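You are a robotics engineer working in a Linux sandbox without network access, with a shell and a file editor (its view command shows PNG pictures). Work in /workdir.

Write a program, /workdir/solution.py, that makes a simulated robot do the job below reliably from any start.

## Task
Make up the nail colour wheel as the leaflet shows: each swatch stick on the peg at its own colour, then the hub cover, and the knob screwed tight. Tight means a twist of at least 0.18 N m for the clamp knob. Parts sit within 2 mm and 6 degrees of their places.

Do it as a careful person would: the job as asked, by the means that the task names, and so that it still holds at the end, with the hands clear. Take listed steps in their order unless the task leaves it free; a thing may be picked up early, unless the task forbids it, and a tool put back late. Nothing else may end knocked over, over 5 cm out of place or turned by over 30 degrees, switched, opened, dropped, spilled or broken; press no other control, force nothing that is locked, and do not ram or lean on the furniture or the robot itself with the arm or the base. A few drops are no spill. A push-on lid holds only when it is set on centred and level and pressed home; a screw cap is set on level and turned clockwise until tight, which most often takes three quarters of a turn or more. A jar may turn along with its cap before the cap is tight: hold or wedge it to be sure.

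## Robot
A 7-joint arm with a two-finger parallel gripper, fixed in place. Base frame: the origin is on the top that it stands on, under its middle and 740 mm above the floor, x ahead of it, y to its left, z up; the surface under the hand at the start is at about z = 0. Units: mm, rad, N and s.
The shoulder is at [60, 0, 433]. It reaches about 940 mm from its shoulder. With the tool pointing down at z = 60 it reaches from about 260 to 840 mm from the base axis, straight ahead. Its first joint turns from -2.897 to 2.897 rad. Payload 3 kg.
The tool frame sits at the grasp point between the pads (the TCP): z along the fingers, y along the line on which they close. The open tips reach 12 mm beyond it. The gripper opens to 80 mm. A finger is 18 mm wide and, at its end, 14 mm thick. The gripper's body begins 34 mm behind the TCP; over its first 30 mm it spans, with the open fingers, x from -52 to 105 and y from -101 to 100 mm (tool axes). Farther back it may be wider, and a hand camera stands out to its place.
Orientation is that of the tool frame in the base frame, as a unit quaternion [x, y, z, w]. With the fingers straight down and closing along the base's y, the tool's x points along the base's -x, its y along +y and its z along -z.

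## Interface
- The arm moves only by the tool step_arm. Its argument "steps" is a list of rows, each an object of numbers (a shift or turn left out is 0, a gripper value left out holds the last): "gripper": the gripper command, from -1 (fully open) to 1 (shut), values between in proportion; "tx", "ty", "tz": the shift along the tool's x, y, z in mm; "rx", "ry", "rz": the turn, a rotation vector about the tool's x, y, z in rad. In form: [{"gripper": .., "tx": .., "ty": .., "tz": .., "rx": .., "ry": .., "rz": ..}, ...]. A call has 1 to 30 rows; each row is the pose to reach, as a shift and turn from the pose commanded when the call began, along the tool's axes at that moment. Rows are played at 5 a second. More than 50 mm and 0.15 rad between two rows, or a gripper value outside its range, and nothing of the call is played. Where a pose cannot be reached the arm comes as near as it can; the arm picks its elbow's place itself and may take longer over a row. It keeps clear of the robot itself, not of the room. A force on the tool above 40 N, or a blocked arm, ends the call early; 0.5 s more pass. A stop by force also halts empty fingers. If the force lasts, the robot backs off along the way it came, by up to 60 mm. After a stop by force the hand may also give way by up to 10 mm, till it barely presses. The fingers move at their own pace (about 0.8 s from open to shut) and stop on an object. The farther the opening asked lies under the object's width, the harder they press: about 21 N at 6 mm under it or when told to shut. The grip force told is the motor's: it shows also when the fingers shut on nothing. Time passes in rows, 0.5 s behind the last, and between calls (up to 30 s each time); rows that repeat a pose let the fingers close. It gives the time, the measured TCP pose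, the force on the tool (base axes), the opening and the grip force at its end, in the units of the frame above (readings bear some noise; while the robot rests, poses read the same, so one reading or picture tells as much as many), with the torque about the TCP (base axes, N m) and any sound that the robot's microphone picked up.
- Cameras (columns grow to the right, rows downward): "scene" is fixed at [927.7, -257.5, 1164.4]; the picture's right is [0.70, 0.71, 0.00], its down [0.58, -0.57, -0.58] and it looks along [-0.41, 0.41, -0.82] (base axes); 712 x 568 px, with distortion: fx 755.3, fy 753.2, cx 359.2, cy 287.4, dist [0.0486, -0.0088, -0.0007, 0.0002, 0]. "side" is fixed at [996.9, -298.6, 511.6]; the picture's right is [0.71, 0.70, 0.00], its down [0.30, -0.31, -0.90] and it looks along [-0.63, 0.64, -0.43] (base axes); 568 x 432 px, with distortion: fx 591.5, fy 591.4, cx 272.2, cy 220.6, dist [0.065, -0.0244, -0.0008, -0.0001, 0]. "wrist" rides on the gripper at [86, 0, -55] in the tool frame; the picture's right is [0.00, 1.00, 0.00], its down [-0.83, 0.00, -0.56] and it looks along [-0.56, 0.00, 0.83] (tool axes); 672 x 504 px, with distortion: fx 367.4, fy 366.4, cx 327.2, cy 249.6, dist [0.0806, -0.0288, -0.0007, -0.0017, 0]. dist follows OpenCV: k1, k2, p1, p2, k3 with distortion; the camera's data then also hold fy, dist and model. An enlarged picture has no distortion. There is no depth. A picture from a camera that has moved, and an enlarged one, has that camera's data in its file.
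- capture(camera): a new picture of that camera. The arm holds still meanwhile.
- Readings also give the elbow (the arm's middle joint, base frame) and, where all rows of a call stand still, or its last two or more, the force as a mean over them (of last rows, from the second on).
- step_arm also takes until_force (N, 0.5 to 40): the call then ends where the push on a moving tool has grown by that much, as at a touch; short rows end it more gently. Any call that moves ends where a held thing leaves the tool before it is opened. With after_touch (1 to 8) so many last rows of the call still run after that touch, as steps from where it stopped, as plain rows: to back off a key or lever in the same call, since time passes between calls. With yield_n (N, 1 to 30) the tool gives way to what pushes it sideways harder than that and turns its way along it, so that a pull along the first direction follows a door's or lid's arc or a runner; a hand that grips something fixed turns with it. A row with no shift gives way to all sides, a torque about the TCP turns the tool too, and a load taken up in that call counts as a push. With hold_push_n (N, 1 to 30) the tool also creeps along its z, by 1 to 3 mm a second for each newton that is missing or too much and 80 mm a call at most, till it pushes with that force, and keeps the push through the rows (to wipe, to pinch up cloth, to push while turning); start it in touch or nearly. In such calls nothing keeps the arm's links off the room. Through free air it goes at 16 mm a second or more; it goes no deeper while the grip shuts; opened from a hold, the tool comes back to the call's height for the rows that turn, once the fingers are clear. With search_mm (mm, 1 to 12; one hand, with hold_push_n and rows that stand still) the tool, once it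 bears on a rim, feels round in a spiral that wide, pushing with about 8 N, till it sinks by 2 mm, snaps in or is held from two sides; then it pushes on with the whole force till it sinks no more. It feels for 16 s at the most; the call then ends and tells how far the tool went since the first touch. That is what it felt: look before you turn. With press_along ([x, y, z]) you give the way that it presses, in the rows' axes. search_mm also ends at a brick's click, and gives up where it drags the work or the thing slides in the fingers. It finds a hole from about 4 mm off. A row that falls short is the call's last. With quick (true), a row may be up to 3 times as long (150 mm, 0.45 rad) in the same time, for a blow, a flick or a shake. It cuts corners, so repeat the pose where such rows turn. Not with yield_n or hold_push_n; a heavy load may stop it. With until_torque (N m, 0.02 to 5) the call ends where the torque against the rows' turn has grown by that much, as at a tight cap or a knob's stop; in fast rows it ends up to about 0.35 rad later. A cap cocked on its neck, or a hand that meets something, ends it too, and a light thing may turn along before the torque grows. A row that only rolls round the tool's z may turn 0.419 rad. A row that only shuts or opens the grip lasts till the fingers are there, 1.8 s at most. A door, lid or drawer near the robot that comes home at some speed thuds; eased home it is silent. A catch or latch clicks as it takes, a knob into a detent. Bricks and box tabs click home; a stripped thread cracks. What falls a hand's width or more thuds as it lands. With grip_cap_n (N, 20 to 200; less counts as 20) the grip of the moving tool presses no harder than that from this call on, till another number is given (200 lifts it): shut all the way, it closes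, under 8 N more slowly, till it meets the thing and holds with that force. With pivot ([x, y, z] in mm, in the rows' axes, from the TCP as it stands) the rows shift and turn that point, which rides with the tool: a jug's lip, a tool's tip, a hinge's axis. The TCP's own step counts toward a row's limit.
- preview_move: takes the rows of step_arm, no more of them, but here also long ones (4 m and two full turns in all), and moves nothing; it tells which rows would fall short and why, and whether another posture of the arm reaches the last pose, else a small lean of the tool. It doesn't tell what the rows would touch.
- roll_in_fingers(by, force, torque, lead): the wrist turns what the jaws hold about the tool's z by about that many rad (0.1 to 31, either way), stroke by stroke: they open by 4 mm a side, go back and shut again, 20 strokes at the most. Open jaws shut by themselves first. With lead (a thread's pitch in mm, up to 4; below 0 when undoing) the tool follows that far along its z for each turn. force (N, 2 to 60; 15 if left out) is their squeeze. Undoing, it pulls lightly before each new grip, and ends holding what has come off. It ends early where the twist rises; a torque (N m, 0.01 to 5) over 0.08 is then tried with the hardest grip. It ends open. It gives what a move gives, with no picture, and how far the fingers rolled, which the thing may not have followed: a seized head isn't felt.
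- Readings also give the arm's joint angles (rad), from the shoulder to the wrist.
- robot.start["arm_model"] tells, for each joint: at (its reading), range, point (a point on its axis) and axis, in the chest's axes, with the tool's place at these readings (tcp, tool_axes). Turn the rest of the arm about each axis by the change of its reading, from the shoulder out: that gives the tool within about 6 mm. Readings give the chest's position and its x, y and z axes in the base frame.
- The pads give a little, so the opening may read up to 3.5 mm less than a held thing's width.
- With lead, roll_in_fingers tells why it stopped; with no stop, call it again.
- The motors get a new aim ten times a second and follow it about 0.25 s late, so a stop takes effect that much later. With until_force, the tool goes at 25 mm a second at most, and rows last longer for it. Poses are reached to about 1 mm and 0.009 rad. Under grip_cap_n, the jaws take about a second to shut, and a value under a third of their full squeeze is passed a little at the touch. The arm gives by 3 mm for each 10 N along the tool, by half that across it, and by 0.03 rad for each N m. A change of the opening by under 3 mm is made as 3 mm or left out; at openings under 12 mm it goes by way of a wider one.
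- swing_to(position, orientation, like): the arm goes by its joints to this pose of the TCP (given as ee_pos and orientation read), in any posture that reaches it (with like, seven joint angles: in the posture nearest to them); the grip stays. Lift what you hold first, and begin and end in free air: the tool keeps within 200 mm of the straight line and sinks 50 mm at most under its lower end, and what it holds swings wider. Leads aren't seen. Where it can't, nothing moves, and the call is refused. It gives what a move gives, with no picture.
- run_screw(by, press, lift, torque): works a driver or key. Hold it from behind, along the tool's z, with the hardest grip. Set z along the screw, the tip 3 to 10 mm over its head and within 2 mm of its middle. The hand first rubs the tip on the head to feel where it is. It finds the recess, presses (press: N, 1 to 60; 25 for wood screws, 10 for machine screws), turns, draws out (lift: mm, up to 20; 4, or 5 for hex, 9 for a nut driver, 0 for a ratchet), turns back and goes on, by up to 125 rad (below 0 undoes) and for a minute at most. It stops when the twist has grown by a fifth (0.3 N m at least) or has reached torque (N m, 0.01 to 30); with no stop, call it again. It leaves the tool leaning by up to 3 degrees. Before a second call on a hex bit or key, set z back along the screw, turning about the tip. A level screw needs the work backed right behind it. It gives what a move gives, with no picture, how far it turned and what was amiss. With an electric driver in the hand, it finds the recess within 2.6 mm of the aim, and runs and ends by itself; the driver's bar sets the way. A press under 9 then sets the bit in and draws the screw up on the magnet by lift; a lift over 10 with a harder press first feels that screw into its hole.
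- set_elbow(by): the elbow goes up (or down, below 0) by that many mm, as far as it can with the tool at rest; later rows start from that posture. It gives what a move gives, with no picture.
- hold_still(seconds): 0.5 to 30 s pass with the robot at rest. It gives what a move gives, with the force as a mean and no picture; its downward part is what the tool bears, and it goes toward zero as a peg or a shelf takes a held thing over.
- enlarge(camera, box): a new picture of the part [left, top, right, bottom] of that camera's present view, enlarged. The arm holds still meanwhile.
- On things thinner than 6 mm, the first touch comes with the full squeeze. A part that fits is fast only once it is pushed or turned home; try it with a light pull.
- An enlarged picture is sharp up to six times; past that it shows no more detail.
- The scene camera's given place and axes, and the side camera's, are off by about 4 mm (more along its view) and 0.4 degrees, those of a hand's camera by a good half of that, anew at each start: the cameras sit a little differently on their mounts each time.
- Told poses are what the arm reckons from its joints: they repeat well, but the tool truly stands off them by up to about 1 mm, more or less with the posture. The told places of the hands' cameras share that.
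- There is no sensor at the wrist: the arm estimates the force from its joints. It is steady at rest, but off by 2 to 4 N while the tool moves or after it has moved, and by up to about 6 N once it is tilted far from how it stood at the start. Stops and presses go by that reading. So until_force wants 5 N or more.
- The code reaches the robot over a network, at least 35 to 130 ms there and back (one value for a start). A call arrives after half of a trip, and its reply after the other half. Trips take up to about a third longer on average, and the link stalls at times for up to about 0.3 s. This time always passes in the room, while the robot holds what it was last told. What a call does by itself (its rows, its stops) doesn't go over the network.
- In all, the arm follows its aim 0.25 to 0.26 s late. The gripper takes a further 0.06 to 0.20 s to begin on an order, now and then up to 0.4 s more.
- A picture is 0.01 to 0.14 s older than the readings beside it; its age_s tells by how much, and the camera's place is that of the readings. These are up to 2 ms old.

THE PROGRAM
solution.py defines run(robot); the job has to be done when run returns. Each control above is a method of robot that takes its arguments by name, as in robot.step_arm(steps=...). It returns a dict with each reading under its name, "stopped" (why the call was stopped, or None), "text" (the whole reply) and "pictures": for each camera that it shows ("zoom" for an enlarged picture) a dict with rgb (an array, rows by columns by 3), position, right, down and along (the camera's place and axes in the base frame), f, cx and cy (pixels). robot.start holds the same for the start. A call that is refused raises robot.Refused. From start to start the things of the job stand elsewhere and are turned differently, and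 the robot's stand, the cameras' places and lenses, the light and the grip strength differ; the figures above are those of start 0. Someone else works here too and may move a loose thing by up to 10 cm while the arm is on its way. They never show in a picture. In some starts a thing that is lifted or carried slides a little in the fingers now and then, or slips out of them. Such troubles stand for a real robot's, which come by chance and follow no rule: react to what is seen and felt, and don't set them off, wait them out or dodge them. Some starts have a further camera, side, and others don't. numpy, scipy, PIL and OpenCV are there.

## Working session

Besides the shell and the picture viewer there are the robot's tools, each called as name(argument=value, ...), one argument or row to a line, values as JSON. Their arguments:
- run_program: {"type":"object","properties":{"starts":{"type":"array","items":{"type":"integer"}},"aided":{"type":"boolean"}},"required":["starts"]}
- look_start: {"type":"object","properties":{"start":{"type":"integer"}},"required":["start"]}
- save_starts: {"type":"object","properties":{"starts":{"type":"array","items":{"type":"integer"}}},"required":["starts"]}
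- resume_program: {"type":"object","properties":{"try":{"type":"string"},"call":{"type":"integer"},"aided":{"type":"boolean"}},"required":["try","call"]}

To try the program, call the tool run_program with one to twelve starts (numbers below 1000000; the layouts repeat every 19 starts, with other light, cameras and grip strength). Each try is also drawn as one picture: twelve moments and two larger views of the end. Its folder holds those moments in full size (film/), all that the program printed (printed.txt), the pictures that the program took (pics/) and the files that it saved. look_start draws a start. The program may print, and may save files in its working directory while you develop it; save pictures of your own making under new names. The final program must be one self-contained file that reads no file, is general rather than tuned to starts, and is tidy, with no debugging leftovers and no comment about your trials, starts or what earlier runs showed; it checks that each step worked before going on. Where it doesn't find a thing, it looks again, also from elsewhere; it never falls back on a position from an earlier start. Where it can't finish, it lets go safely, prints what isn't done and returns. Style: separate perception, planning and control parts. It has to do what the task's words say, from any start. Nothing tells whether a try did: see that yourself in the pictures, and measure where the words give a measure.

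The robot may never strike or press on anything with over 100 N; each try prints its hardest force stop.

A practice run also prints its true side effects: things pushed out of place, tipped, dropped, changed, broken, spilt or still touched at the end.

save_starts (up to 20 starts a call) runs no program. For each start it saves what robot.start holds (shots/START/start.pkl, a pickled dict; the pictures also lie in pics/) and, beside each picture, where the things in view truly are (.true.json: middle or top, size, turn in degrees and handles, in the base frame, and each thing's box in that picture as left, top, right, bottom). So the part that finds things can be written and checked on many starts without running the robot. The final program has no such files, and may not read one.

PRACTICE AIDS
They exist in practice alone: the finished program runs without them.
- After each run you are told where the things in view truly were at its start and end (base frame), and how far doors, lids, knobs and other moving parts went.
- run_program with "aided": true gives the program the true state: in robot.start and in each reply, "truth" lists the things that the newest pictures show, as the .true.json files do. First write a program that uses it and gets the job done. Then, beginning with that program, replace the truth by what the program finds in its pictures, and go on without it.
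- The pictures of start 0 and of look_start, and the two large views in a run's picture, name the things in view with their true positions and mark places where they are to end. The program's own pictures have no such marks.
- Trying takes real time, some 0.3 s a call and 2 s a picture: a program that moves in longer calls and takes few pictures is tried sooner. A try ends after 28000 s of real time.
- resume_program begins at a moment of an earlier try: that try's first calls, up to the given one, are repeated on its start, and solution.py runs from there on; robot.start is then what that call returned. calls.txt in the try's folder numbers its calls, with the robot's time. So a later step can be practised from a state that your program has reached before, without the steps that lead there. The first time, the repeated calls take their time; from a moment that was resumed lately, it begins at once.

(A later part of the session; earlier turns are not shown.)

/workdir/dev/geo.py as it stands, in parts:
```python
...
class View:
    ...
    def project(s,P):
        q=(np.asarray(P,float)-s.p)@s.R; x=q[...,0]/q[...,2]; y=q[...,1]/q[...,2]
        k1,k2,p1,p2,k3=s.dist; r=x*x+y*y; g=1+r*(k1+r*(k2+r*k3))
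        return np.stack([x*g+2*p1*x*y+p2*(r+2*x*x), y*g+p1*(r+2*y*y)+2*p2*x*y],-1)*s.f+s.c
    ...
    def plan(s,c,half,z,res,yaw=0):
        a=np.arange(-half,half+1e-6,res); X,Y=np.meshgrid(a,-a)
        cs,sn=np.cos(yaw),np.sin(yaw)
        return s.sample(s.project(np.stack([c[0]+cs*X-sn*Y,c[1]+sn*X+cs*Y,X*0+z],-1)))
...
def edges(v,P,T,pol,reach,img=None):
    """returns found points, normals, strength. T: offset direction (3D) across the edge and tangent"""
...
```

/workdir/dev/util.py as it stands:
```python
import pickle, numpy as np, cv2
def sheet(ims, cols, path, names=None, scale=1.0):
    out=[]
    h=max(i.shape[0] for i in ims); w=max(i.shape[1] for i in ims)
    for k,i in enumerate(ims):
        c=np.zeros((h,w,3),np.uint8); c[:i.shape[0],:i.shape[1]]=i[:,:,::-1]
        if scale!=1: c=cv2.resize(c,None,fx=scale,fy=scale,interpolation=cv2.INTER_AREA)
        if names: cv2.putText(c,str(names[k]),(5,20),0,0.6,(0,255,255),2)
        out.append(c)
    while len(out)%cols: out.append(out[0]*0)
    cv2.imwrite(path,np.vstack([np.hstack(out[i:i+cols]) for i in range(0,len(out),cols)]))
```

View /workdir/dev/a.png

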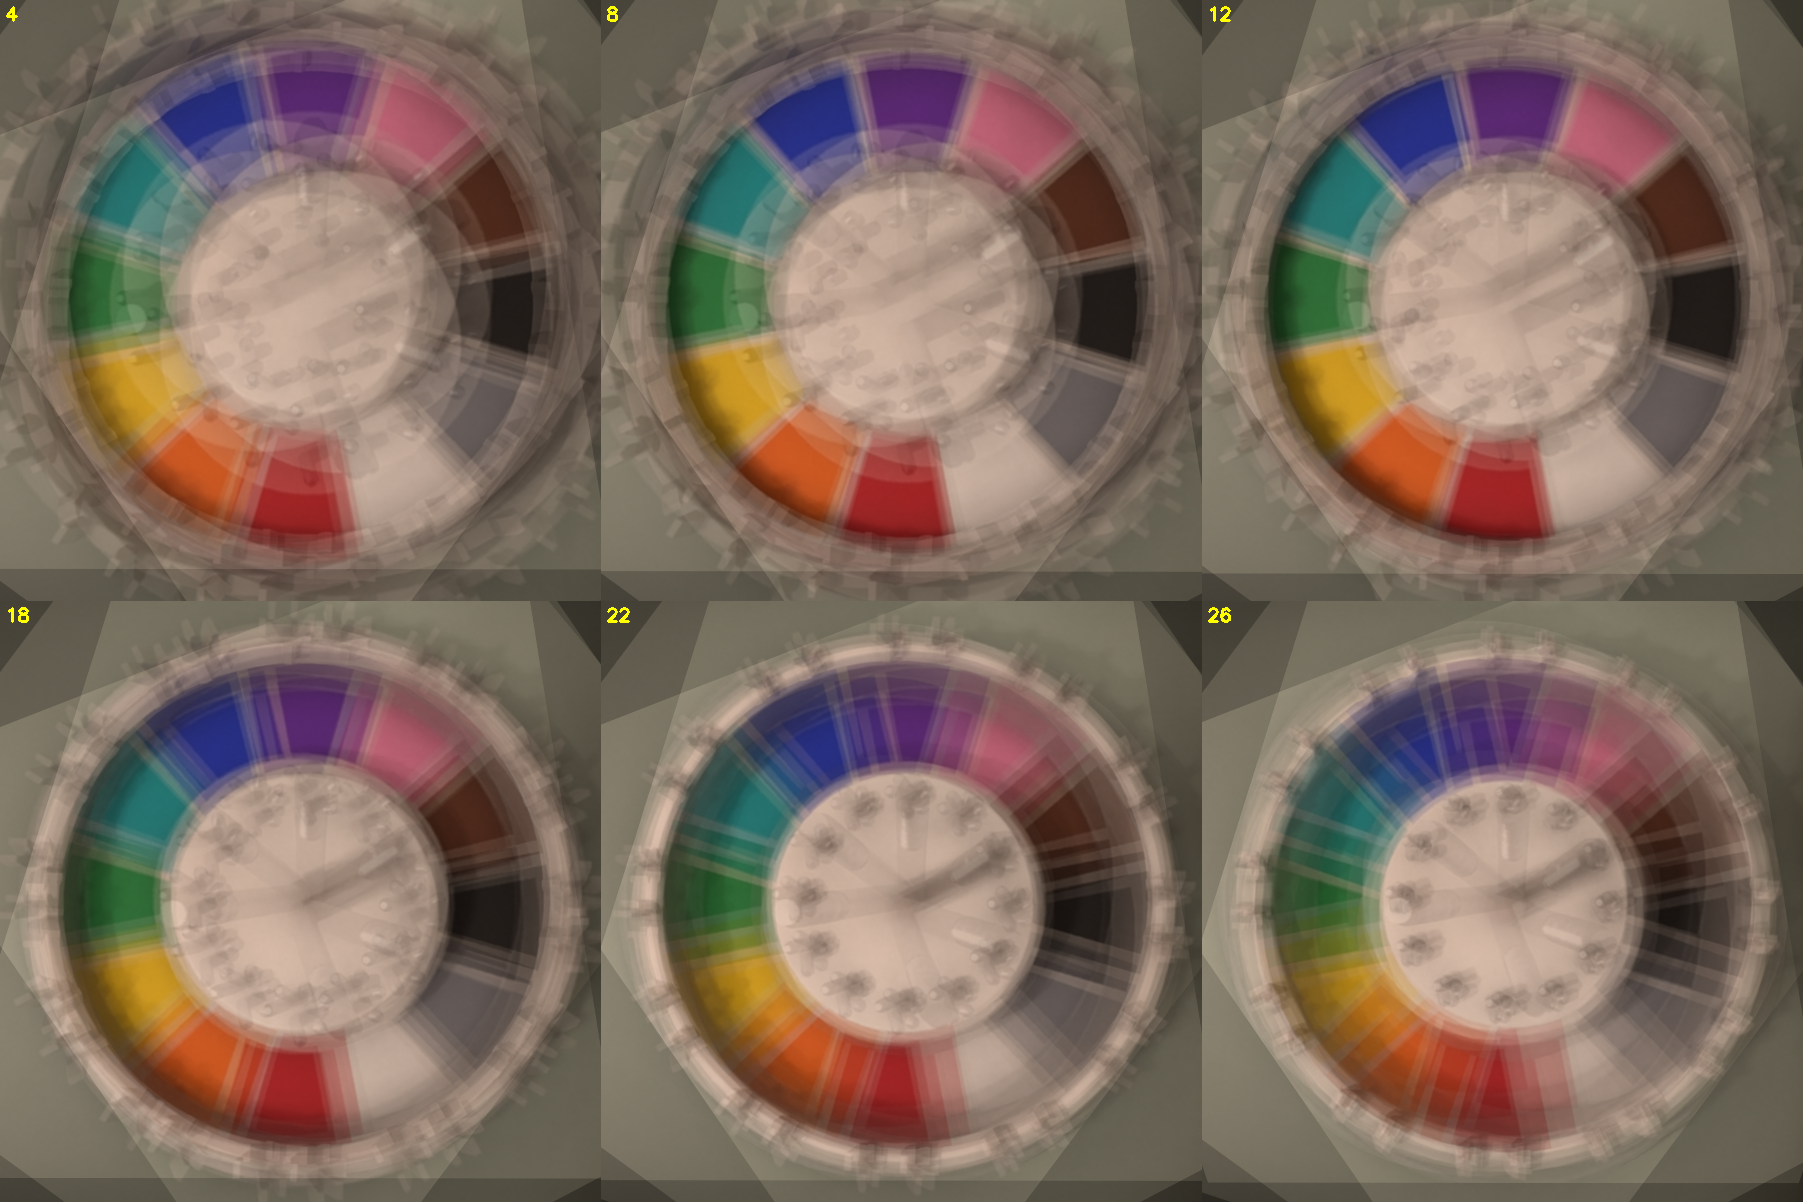

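```bash
cd /workdir/dev; cat > fitwheel.py <<'EOF'
from util import *; from geo import *
import sys
o=pickle.load(open('../runs/004_start13/out.pkl','rb'))
V=[View(o[f'wheel{i}{z}']['pic']) for i in range(6) for z in ('z','zz')]
names='x y th zf gap wedge rh zh ri zr ro rob zb rhb rib'.split()
g0=np.array([453,334,np.radians(-93),10,1.2,0,38,23,72,23,79,83,0,38,72.])
def model(g):
    x,y,th,zf,gap,wedge,rh,zh,ri,zr,ro,rob,zb,rhb,rib=g
    P=[];N=[];T=[];pol=[];K=[]
    for k in range(12):
        a=th+np.radians(15+30*k); e=np.array([np.cos(a),np.sin(a),0]); n=np.array([-e[1],e[0],0])
        for sg in (-1,1):
            for r in np.arange(42,69,3.):
                P.append(e*r+n*sg*(gap+wedge*(r-55))+[0,0,zf]);N.append(n*sg);T.append(e);pol.append(-1);K.append(0)
    for a in np.arange(0,2*np.pi,2*np.pi/96)+0.03+np.radians(-93):
        e=np.array([np.cos(a),np.sin(a),0]); n=np.array([-e[1],e[0],0])
        for kind,(r,z,p) in enumerate([(rh,zh,-1),(ri,zr,1),(ro,zr,-1),(rhb,zf,-1),(rib,zf,1)],1):
            P.append(e*r+[0,0,z]);N.append(e);T.append(n);pol.append(p);K.append(kind)
    return np.array(P)+[x,y,0],np.array(N),np.array(T),np.array(pol),np.array(K)
def vis(v,g,P,N,K):
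    c=np.array([g[0],g[1]]); d=v.p-P; ok=np.ones(len(P),bool)
    at=lambda z: P[:,:2]+d[:,:2]*((z-P[:,2])/d[:,2])[:,None]-c
    r=np.linalg.norm(at(g[7]),axis=1)
    face=(d[:,:2]*N[:,:2]).sum(1)/np.linalg.norm(d,axis=1)
    ok&=np.where(K==0,(r>g[6]+2)&(r<g[8]-2),True)
    ok&=np.where(K==1,face<-0.03,True)
    ok&=np.where(K==2,face>0.03,True)
    ok&=np.where(K==3,face<-0.3,True)
    ok&=np.where(K==4,face>0.2,True)
    ok&=np.where(K==5,face<-0.2,True)
    for z in np.arange(25,61,4): ok&=np.linalg.norm(at(z),axis=1)>6
    return ok
def unpack(x):
    g=x[:len(g0)]; h=x[len(g0):len(g0)+6]; j=x[len(g0)+6:].reshape(6,6); return g,h,j
def setv(h,j):
    for i,v in enumerate(V): v.fix(h+j[i//2])
x=np.r_[g0,np.zeros(6+36)]
for reach in (4,3,2,1.2,1.0):
    g,h,j=unpack(x); setv(h,j); P,N,T,pol,K=model(g); obs=[]
    for v in V:
        q,n,s=edges(v,P,(N,T),pol,reach*v.f[0]/200); ok=vis(v,g,P,N,K)&(s>3); obs.append((q,n,ok))
    def res(x):
        g,h,j=unpack(x); setv(h,j); P=model(g)[0]
        r=[(((v.project(P)-q)*n).sum(1))[ok]/(v.f[0]/200)/0.1 for v,(q,n,ok) in zip(V,obs)]
        return np.concatenate(r+[h[:3]/2,h[3:]/0.004,(j[:,:3]/0.1).ravel(),(j[:,3:]/0.0003).ravel(),(g-g0)/10])
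    x=least_squares(res,x,loss='soft_l1',x_scale='jac').x
    r=res(x); print(reach,len(r),np.median(np.abs(r))*0.1)
g,h,j=unpack(x); print(dict(zip(names,g.round(3)))); print(np.degrees(g[2]),h.round(4)); print(j.round(4))
pickle.dump((g,h,j),open('wheelfit.pkl','wb'))
setv(h,j); P,N,T,pol,K=model(g); ims=[]
for v,(q,n,ok) in zip(V,obs):
    im=v.rgb.copy(); r=((v.project(P)-q)*n).sum(1)/(v.f[0]/200)
    print([ (round(float(np.median(r[ok&(K==k)])),2),round(float(np.median(np.abs(r[ok&(K==k)]))),2)) if (ok&(K==k)).any() else None for k in range(6)])
    for u in v.project(P)[ok]: cv2.circle(im,tuple(np.round(u).astype(int)),1,(0,255,0),-1)
    ims.append(im)
sheet(ims[:4],2,'a.png')
for z in (22,26,30,34):
    pass
sheet([np.median([v.plan(g[:2],40,z,0.15,g[2]) for v in V[1::2]],0).astype(np.uint8) for z in (23,27,29,31,33,60)],3,'b.png',(23,27,29,31,33,60))
EOF
python3 fitwheel.py
```

```text
4 3182 0.05836406590735352
3 3370 0.04819907652675626
2 3329 0.04758034608818352
1.2 3313 0.04599273116197805
1.0 3280 0.04654932800817453
{'x': np.float64(453.641), 'y': np.float64(333.745), 'th': np.float64(-1.616), 'zf': np.float64(10.248), 'gap': np.float64(1.417), 'wedge': np.float64(0.026), 'rh': np.float64(40.541), 'zh': np.float64(22.379), 'ri': np.float64(73.397), 'zr': np.float64(22.642), 'ro': np.float64(79.224), 'rob': np.float64(83.0), 'zb': np.float64(0.0), 'rhb': np.float64(35.602), 'rib': np.float64(72.194)}
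-92.60047097643208 [ 1.9375e+00  3.0630e-01  2.4910e-01  8.0000e-04  9.0000e-04 -3.0000e-04]
[[-2.870e-02  1.620e-02 -7.470e-02  8.000e-04  2.000e-04  5.000e-04]
 [ 3.710e-02 -2.530e-02  6.790e-02  2.000e-04  9.000e-04  5.000e-04]
 [-5.750e-02 -6.640e-02 -3.900e-02 -2.000e-04  7.000e-04  4.000e-04]
 [-2.060e-02  1.055e-01  2.796e-01 -1.500e-03 -2.000e-04 -2.000e-04]
 [ 3.340e-02 -4.900e-03 -4.190e-02 -2.000e-04 -1.400e-03 -9.000e-04]
 [ 3.700e-02 -3.200e-03 -1.510e-02  2.000e-04 -1.600e-03 -9.000e-04]]
[(-0.01, 0.04), (-0.03, 0.04), (0.12, 0.12), (-0.04, 0.05), (0.03, 0.28), (0.01, 0.03)]
[(0.02, 0.04), (-0.02, 0.06), None, (-0.04, 0.04), (-0.01, 0.27), (-0.08, 0.1)]
[(-0.02, 0.03), (-0.04, 0.07), (0.06, 0.07), (-0.03, 0.05), (0.01, 0.25), (0.04, 0.06)]
[(0.03, 0.06), (-0.01, 0.03), None, (-0.02, 0.02), (0.03, 0.22), (-0.08, 0.08)]
[(-0.01, 0.03), (0.01, 0.07), (-0.1, 0.11), (0.01, 0.05), (0.0, 0.32), (0.06, 0.06)]
[(0.03, 0.06), (0.01, 0.03), None, (0.02, 0.02), (-0.05, 0.31), (-0.04, 0.04)]
[(-0.01, 0.03), (-0.0, 0.03), (-0.09, 0.12), (0.04, 0.04), (-0.12, 0.17), (0.05, 0.06)]
[(0.01, 0.06), (0.02, 0.03), None, (0.0, 0.04), (-0.18, 0.18), (-0.04, 0.04)]
[(0.01, 0.04), (-0.01, 0.03), (-0.07, 0.17), (0.0, 0.02), (0.07, 0.31), (0.06, 0.06)]
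[(0.01, 0.02), (0.0, 0.04), None, (-0.02, 0.05), (0.01, 0.27), (-0.04, 0.05)]
[(0.01, 0.05), (0.01, 0.03), (-0.04, 0.07), (-0.0, 0.02), (0.26, 0.51), (0.01, 0.04)]
[(0.03, 0.03), (0.01, 0.08), None, (-0.04, 0.05), (0.32, 0.54), (-0.06, 0.06)]
```

View /workdir/dev/a.png

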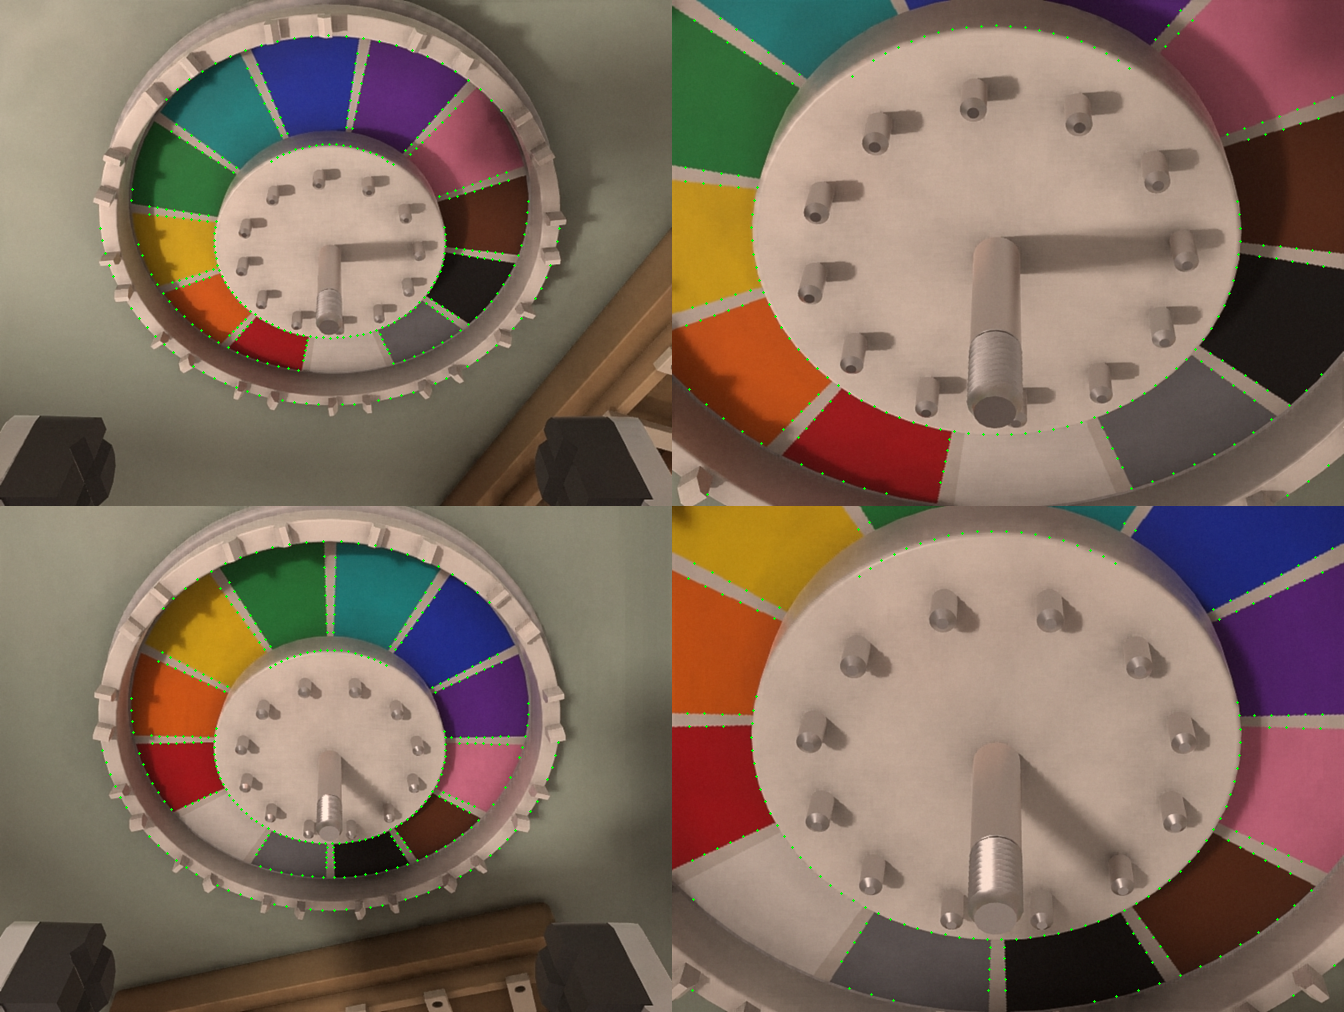

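View /workdir/dev/b.png

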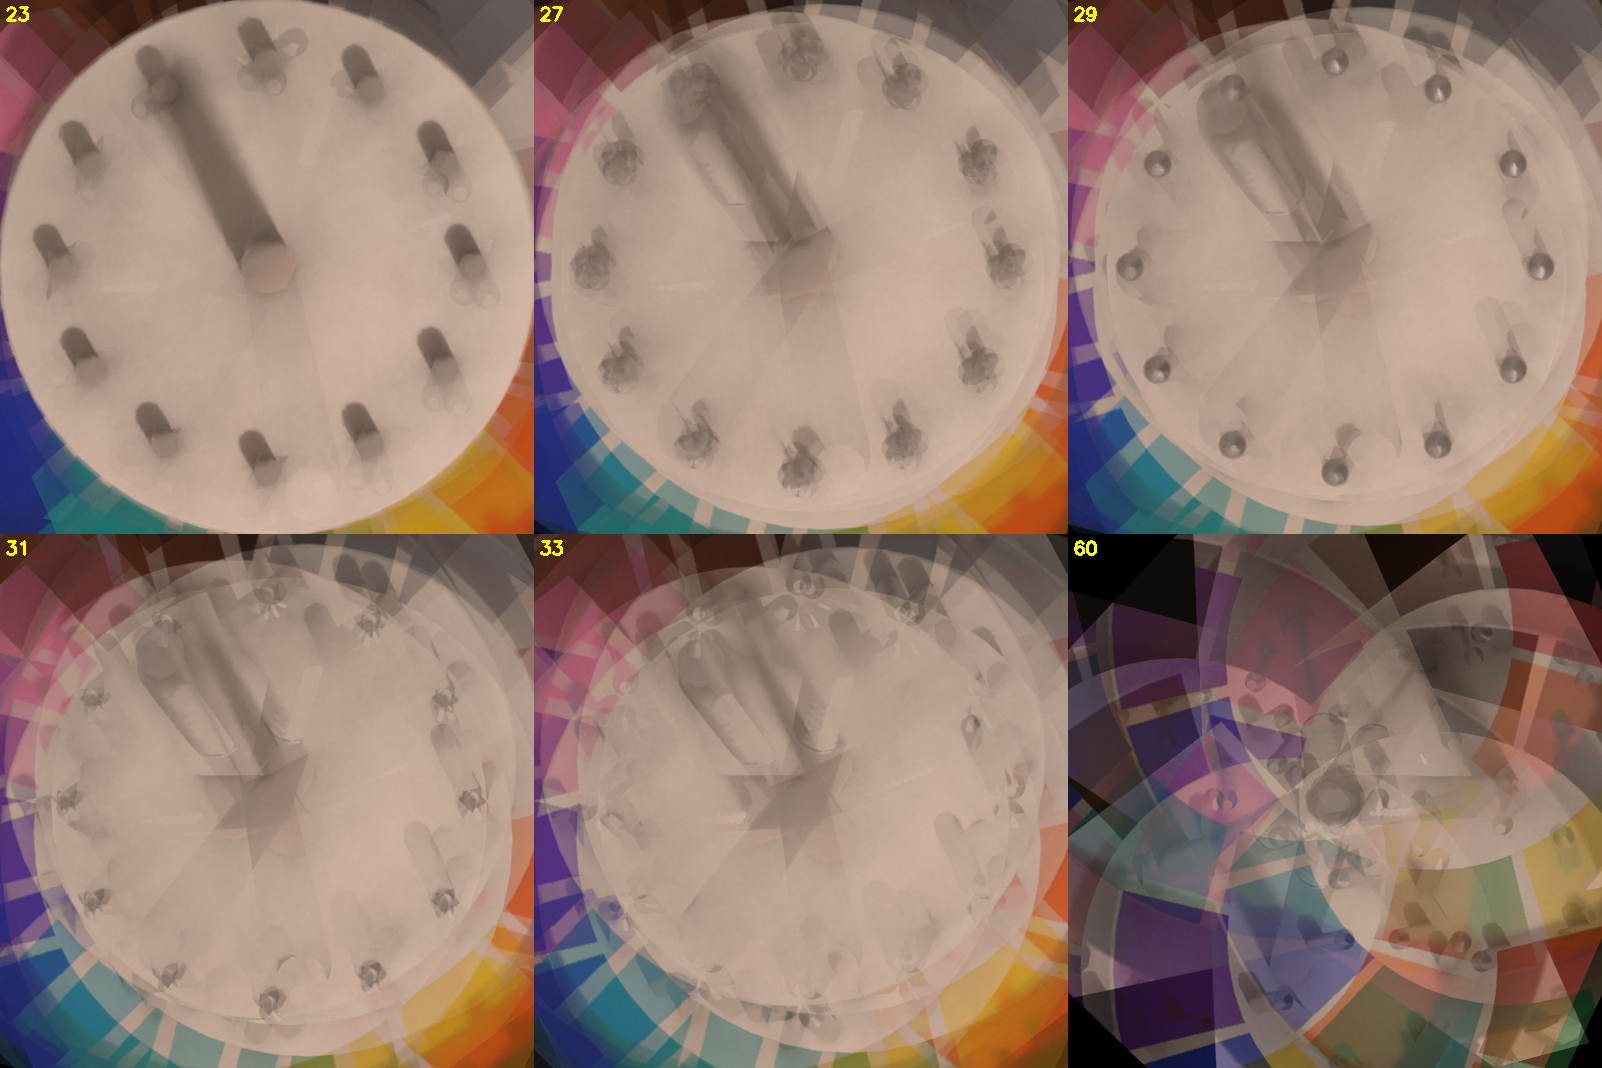

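```bash
cd /workdir/dev; python3 -c "
from util import *; from geo import *
ims=[];nm=[]
for s in range(19):
    d=pickle.load(open(f'../shots/{s}/start.pkl','rb'))
    print(s,d['arm_model']['point'][0],d['arm_model']['range'][3],d['arm_model']['range'][6])
    if s in (0,1,4,9,12,5,11,17):
        v=View(d['pictures']['scene']); im=v.plan((50,0),300,100,1.2).astype(np.uint8)
        for k in range(-200,400,100):
            x=int((k-50+300)/1.2); cv2.line(im,(x,0),(x,500),(0,255,0) if k else (255,0,0),1)
            y=int((300-k)/1.2); cv2.line(im,(0,y),(500,y),(0,255,0) if k else (255,0,0),1)
        ims.append(im);nm.append(s)
sheet(ims,4,'a.png',nm)
d=pickle.load(open(f'../shots/1/start.pkl','rb'))
sheet([d['pictures'][c]['rgb'] for c in ('scene','side')],2,'b.png')
"
```

```text
0 [60.0, 0.0, 0.0] [0.10472, 3.03687] [-3.64774, 2.07694]
1 [60.0, 0.0, 0.0] [0.10472, 3.03687] [-3.64774, 2.07694]
2 [60.0, 0.0, 0.0] [0.10472, 3.03687] [-3.64774, 2.07694]
3 [60.0, 0.0, 0.0] [0.10472, 3.03687] [-3.64774, 2.07694]
4 [60.0, 0.0, 0.0] [0.10472, 3.03687] [-3.64774, 2.07694]
5 [60.0, 0.0, 0.0] [0.10472, 3.03687] [-3.64774, 2.07694]
6 [60.0, 0.0, 0.0] [0.10472, 3.03687] [-3.64774, 2.07694]
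7 [60.0, 0.0, 0.0] [0.10472, 3.03687] [-3.64774, 2.07694]
8 [60.0, 0.0, 0.0] [0.10472, 3.03687] [-3.64774, 2.07694]
9 [60.0, 0.0, 0.0] [0.10472, 3.03687] [-3.64774, 2.07694]
10 [60.0, 0.0, 0.0] [0.10472, 3.03687] [-3.64774, 2.07694]
11 [60.0, 0.0, 0.0] [0.10472, 3.03687] [-3.64774, 2.07694]
12 [60.0, 0.0, 0.0] [0.10472, 3.03687] [-3.64774, 2.07694]
13 [60.0, 0.0, 0.0] [0.10472, 3.03687] [-3.64774, 2.07694]
14 [60.0, 0.0, 0.0] [0.10472, 3.03687] [-3.64774, 2.07694]
15 [60.0, 0.0, 0.0] [0.10472, 3.03687] [-3.64774, 2.07694]
16 [60.0, 0.0, 0.0] [0.10472, 3.03687] [-3.64774, 2.07694]
17 [60.0, 0.0, 0.0] [0.10472, 3.03687] [-3.64774, 2.07694]
18 [60.0, 0.0, 0.0] [0.10472, 3.03687] [-3.64774, 2.07694]
```

View /workdir/dev/a.png

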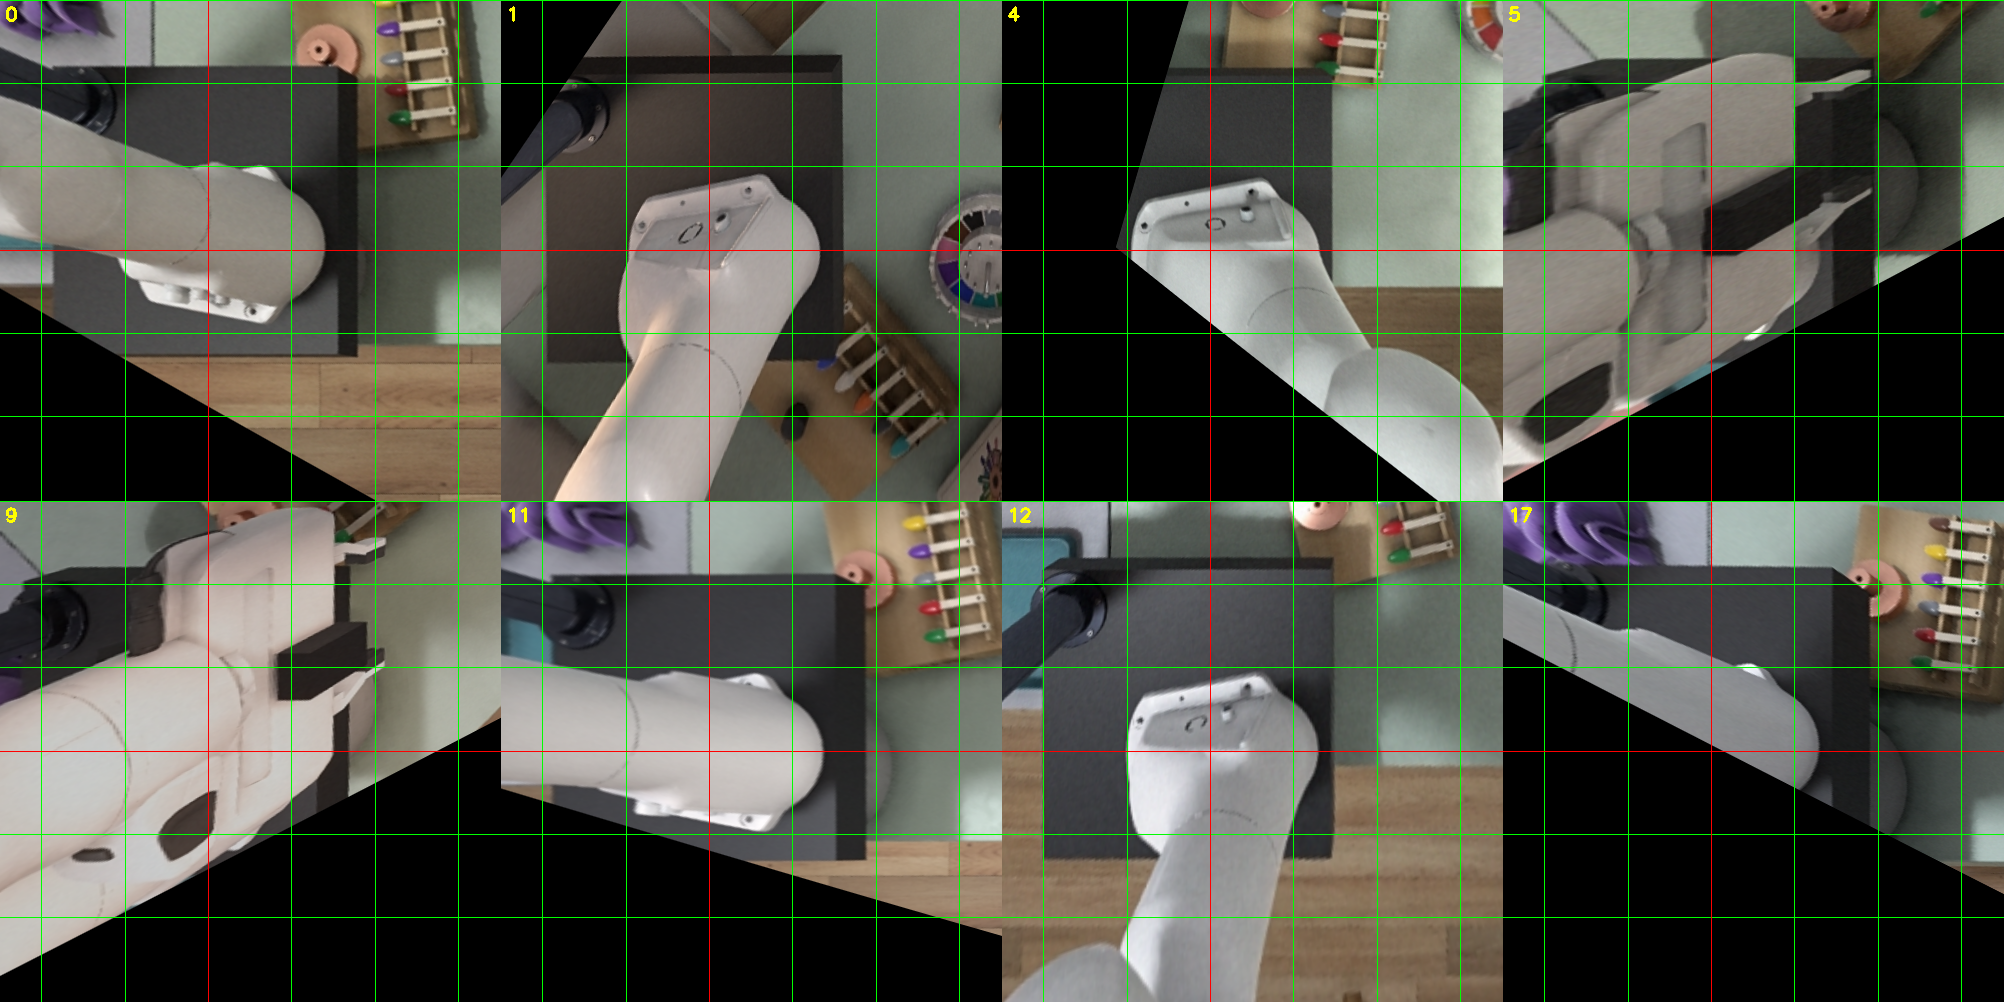

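View /workdir/dev/b.png

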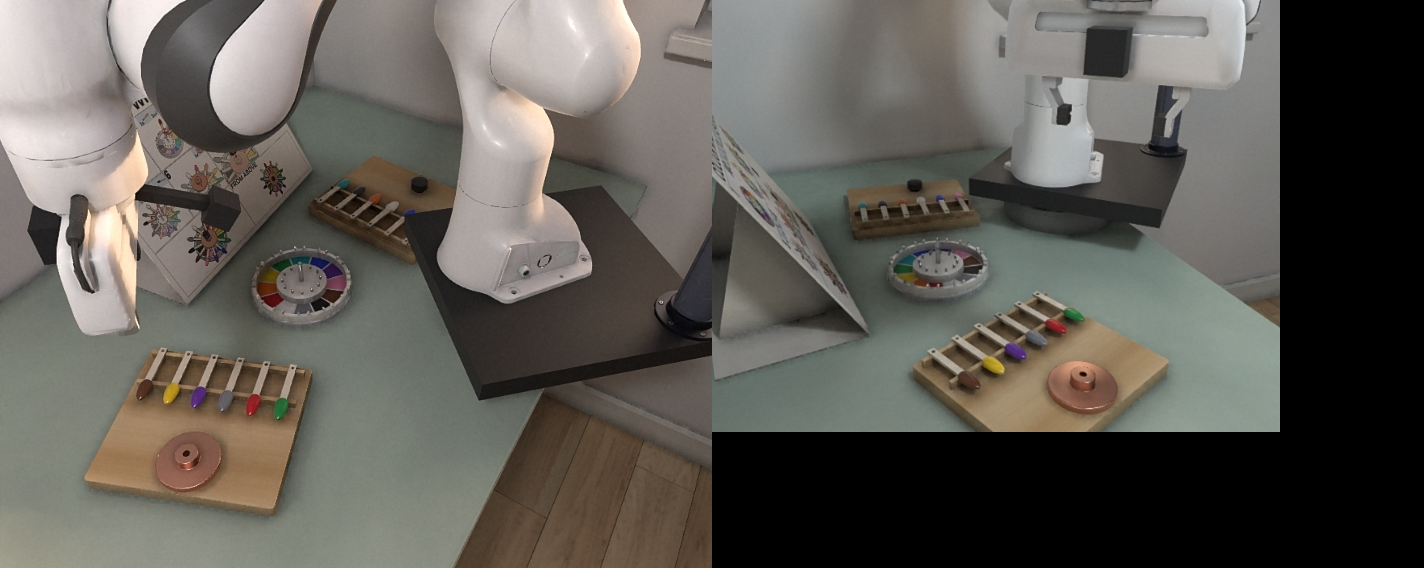

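```bash
cd /workdir; cat > dev/base.py <<'EOF'
import numpy as np, cv2, pickle
from scipy.spatial.transform import Rotation as Rot

def down(yaw, lean=0.0):
    """tool pointing down; yaw = heading of the tool's -x"""
    return Rot.from_euler('z', yaw).as_matrix() @ np.diag([-1., 1., -1.]) @ Rot.from_euler('y', lean).as_matrix()

class Arm:
    def __init__(s, robot):
        s.r = robot; s.last = robot.start; s.yaw = 0.0; s.lean = 0.0
        s.sync()
    def sync(s):
        s.p = np.array(s.last['ee_pos'], float); s.R = Rot.from_quat(s.last['orientation']).as_matrix()
    def rows(s, p, yaw, lean, mm=40, rad=0.12):
        n = max(1, int(np.ceil(max(np.linalg.norm(p-s.p)/mm, np.hypot(yaw-s.yaw, lean-s.lean)/rad))))
        return [(s.p+(p-s.p)*i/n, down(s.yaw+(yaw-s.yaw)*i/n, s.lean+(lean-s.lean)*i/n)) for i in range(1, n+1)]
    def enc(s, poses, grip=None):
        rows = []
        for p, R in poses:
            a = s.R.T @ (p - s.p); b = Rot.from_matrix(s.R.T @ R).as_rotvec()
            row = dict(tx=a[0], ty=a[1], tz=a[2], rx=b[0], ry=b[1], rz=b[2])
            if grip is not None: row['gripper'] = grip
            rows.append({k: float(v) for k, v in row.items()})
        return rows
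    def go(s, p, yaw=None, lean=0.0, grip=None, mm=40, rad=0.12, **kw):
        yaw = s.yaw if yaw is None else yaw
        poses = s.rows(np.array(p, float), yaw, lean, mm, rad); poses.append(poses[-1])
        s.yaw, s.lean = yaw, lean
        for i in range(0, len(poses), 20):
            part = poses[i:i+20]
            s.last = s.r.step_arm(steps=s.enc(part, grip), **kw)
            if s.last['stopped'] or np.linalg.norm(s.last['ee_pos'] - part[-1][0]) > 3:
                print('OFF', p, yaw, s.last['text']); s.sync(); return s.last
            s.p, s.R = part[-1]
        return s.last
    def preview(s, way):
        return s.r.preview_move(steps=s.enc([(np.array(p, float), down(y, l)) for p, y, l in way]))
EOF
cat dev/base.py > solution.py; cat >> solution.py <<'EOF'

def run(robot):
    a = Arm(robot)
    out = {}
    def keep(name, r):
        out[name] = dict(pic=list(r['pictures'].values())[0], pose=(a.last['ee_pos'], a.last['orientation']), q=a.last['joint angles'], width=a.last['width'])
    def look(target, yaw, dist, tilt=0.0):
        R = down(yaw, tilt)
        cam = np.array([86, 0, -55.]); along = np.array([-0.56, 0, 0.83])
        p = np.array(target) - R @ (cam + along*dist)
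        a.go(p, yaw, tilt)
    def full(name):
        keep(name, robot.capture(camera='wrist'))
    def zoom(name, k=2.0, c=(327, 250)):
        w, h = 336/k, 252/k
        keep(name, robot.enlarge(camera='wrist', box=[int(c[0]-w), int(c[1]-h), int(c[0]+w), int(c[1]+h)]))
    def ext(name, cam, P, half):
        pic = robot.start['pictures'][cam]; d = np.array(P) - pic['position']; z = d @ pic['along']
        u = pic['cx'] + pic['f']*(d @ pic['right'])/z; v = pic['cy'] + pic['f']*(d @ pic['down'])/z; h = half*pic['f']/z
        H, W = pic['rgb'].shape[:2]
        keep(name, robot.enlarge(camera=cam, box=[int(max(0, u-h*1.25)), int(max(0, v-h)), int(min(W, u+h*1.25)), int(min(H, v+h))]))
    print(robot.start['pictures']['side']['position'])
    a.go([450, 200, 250], 0)
    for way in ([([250, 150, 200], np.pi*0.98, 0), ([200, 150, 200], np.pi*0.98, 0), ([200, 150, 40], np.pi*0.98, 0)],
                [([250, 150, 200], 0, 0), ([230, 150, 200], 0, 0), ([230, 150, 40], 0, 0)],
                [([250, 300, 200], 1.57, 0), ([100, 240, 200], 1.57, 0), ([100, 240, 40], 1.57, 0)],
                [([250, 300, 200], 0, 0), ([100, 260, 200], 0, 0), ([100, 260, 40], 0, 0)],
                [([800, 200, 200], 0, 0), ([900, 200, 40], 0, 0)],
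                [([450, 200, 250], -1.5, 0), ([450, 200, 250], -3, 0)],
                [([450, 200, 250], 1.5, 0), ([450, 200, 250], 3, 0), ([450, 200, 250], 4.5, 0), ([450, 200, 250], 5.5, 0)]):
        r = a.preview(way); print(way[-1], '->', {k: v for k, v in r.items()})
    P = np.array([520, 60, 120.])
    for i, yaw in enumerate([-0.8, 0, 0.8, 1.6, 2.4, 3.2]):
        a.go(P, yaw, grip=0.6)
        ext(f'hand{i}', 'scene', P+[0, 0, 70], 130); ext(f'hands{i}', 'side', P+[0, 0, 70], 130)
        print(a.last['joint angles'])
    a.go([560, 250, 200], 0, grip=-1); print(a.last['joint angles'])
    for i, (yaw, t, dist) in enumerate([(0, 0, 130), (0, 0, 200), (0.8, 0, 140), (1.57, 0, 150), (-1.2, 0, 150), (2.4, 0, 150), (3.14, 0, 150)]):
        a.go(a.p + [0, 0, 40])
        look([630, 305, 33], yaw, dist, t)
        zoom(f'stick{i}', 1.2); zoom(f'stick{i}z', 2.4); print(a.last['joint angles'])
    for i, yaw in enumerate([1.57, 0, -1.2]):
        a.go(a.p + [0, 0, 40])
        look([746, 268, 31], yaw, 140)
        zoom(f'knob{i}z', 4); print(a.last['joint angles'])
    a.go([400, 280, 260], 0)
    a.go([200, 330, 260], 1.57)
    for i, yaw in enumerate([3.14, 2.3, 4.0, 0.8]):
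        look([97, 309, 31], yaw, 240)
        full(f'cover{i}'); zoom(f'cover{i}z', 4); print(a.last['joint angles'])
    for i, yaw in enumerate([2.3, 3.14, 4.0]):
        look([150, 215, 100], yaw, 220)
        full(f'plate{i}'); print(a.last['joint angles'])
    pickle.dump(out, open('out.pkl', 'wb'))
EOF
```

```text
(no output)
```

run_program(
  starts=[13],
)

```text
start 13: the program crashed; ended at 93 s after 85 calls; force stops 0; side effects: none; picture: runs/005_start13/film.png
truly, at the start (base frame, mm): colour wheel base middle [453.0, 334.0, 30.0], turned 177.0 degrees; swatch stick middle [206.0, 241.0, 34.0], turned 174.0 degrees; swatch stick middle [630.0, 305.0, 34.0], turned 1.0 degrees; swatch stick middle [217.0, 355.0, 34.0], turned 174.0 degrees; swatch stick middle [203.0, 204.0, 34.0], turned 174.0 degrees; swatch stick middle [629.0, 381.0, 34.0], turned 1.0 degrees; swatch stick middle [631.0, 229.0, 34.0], turned 1.0 degrees; swatch stick middle [214.0, 317.0, 34.0], turned 174.0 degrees; swatch stick middle [632.0, 191.0, 34.0], turned 1.0 degrees; swatch stick middle [221.0, 393.0, 34.0], turned 174.0 degrees; swatch stick middle [629.0, 343.0, 34.0], turned 1.0 degrees; swatch stick middle [210.0, 279.0, 34.0], turned 174.0 degrees; swatch stick middle [630.0, 267.0, 34.0], turned 1.0 degrees; hub cover middle [97.0, 309.0, 31.0], turned 174.0 degrees; clamp knob middle [746.0, 268.0, 31.0], turned -179.0 degrees; colour wheel leaflet middle [402.0, 564.0, 133.0], turned 0.0 degrees
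truly, at the end (base frame, mm): colour wheel base middle [453.0, 334.0, 30.0], turned 177.0 degrees; swatch stick middle [206.0, 241.0, 34.0], turned 174.0 degrees; swatch stick middle [630.0, 305.0, 34.0], turned 1.0 degrees; swatch stick middle [217.0, 355.0, 34.0], turned 174.0 degrees; swatch stick middle [203.0, 204.0, 34.0], turned 174.0 degrees; swatch stick middle [629.0, 381.0, 34.0], turned 1.0 degrees; swatch stick middle [631.0, 229.0, 34.0], turned 1.0 degrees; swatch stick middle [214.0, 317.0, 34.0], turned 174.0 degrees; swatch stick middle [632.0, 191.0, 34.0], turned 1.0 degrees; swatch stick middle [221.0, 393.0, 34.0], turned 174.0 degrees; swatch stick middle [629.0, 343.0, 34.0], turned 1.0 degrees; swatch stick middle [210.0, 279.0, 34.0], turned 174.0 degrees; swatch stick middle [630.0, 267.0, 34.0], turned 1.0 degrees; hub cover middle [97.0, 309.0, 31.0], turned 174.0 degrees; clamp knob middle [746.0, 268.0, 31.0], turned -179.0 degrees; colour wheel parts board middle [159.0, 303.0, 16.0], turned -6.0 degrees
 -0.014, 2.473, 0.03, 0.227, 0.105]
[-0.021, 0.449, 0.11, 2.468, -0.23, 0.234, -0.496]
[-0.206, 0.468, 0.253, 2.454, -0.468, 0.257, -1.124]
[-0.387, 0.503, 0.403, 2.431, -0.672, 0.309, -1.782]
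[-0.548, 0.548, 0.543, 2.41, -0.845, 0.37, -2.464]
[0.318, 0.407, 0.14, 2.189, -0.105, 0.55, 0.534]
[0.386, 0.874, 0.099, 1.705, -0.141, 0.565, 0.565]
[0.396, 0.668, 0.115, 1.911, -0.131, 0.565, 0.593]
[0.269, 0.864, 0.232, 1.73, -0.319, 0.583, -0.113]
[0.14, 0.862, 0.368, 1.751, -0.489, 0.623, -0.777]
[0.623, 0.815, -0.138, 1.778, 0.194, 0.559, 1.567]
[0.014, 0.908, 0.506, 1.744, -0.661, 0.672, -1.51]
[-0.079, 0.953, 0.613, 1.737, -0.796, 0.716, -2.18]
[0.134, 1.126, 0.347, 1.246, -0.421, 0.838, -0.993]
[0.295, 1.107, 0.105, 1.222, -0.127, 0.82, 0.431]
[0.44, 1.079, -0.105, 1.274, 0.136, 0.792, 1.496]
[1.089, 0.017, 0.204, 2.96, -0.033, 0.162, -1.815]
[0.187, -0.127, 1.37, 3.032, 0.73, 0.187, -1.463]
[0.108, 0.227, 1.082, 2.813, -0.752, 0.3, -2.094]
[0.41, -0.171, 1.436, 3.032, 0.902, 0.213, 0.148]
OFF [174.78546799 187.25976611 227.6       ] 2.3 time_s: 92.5
ee_pos: [82.3, 259.1, 184.7]
orientation: [-0.507, 0.862, 0.003, 0.0]
force: [-0.7, 0.8, 0.1]
ft_torque: [-0.09, 0.15, 0.02]
width: 79.7
grasp_force: 0.0
joint angles: [0.436, -0.469, 1.471, 3.033, 1.279, 0.49, -0.407]
elbow: [-98.1, 17.1, 718.2]
out of reach, approached as far as the arm can: row 3 (row 3: the arm would meet the robot's body; short by 9.0 mm and 0.087 rad)
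joints allow a turn about the tool's z of: [0.0, -3.142]
chest position: [-0.2, 0.2, 432.9]
chest axes: [[1.0, 0.0, 0.0], [0.0, 1.0, 0.0], [0.0, 0.0, 1.0]]
[0.436, -0.469, 1.471, 3.033, 1.279, 0.49, -0.407]
Traceback (most recent call last):
  File "solution.py", line 89, in run
    look([150, 215, 100], yaw, 220)
    ~~~~^^^^^^^^^^^^^^^^^^^^^^^^^^^
  File "solution.py", line 48, in look
    a.go(p, yaw, tilt)
    ~~~~^^^^^^^^^^^^^^
  File "solution.py", line 31, in go
    s.last = s.r.step_arm(steps=s.enc(part, grip), **kw)
             ~~~~~~~~~~~~^^^^^^^^^^^^^^^^^^^^^^^^^^^^^^^
Refused: row 1 steps farther than a row can; nothing moved
```

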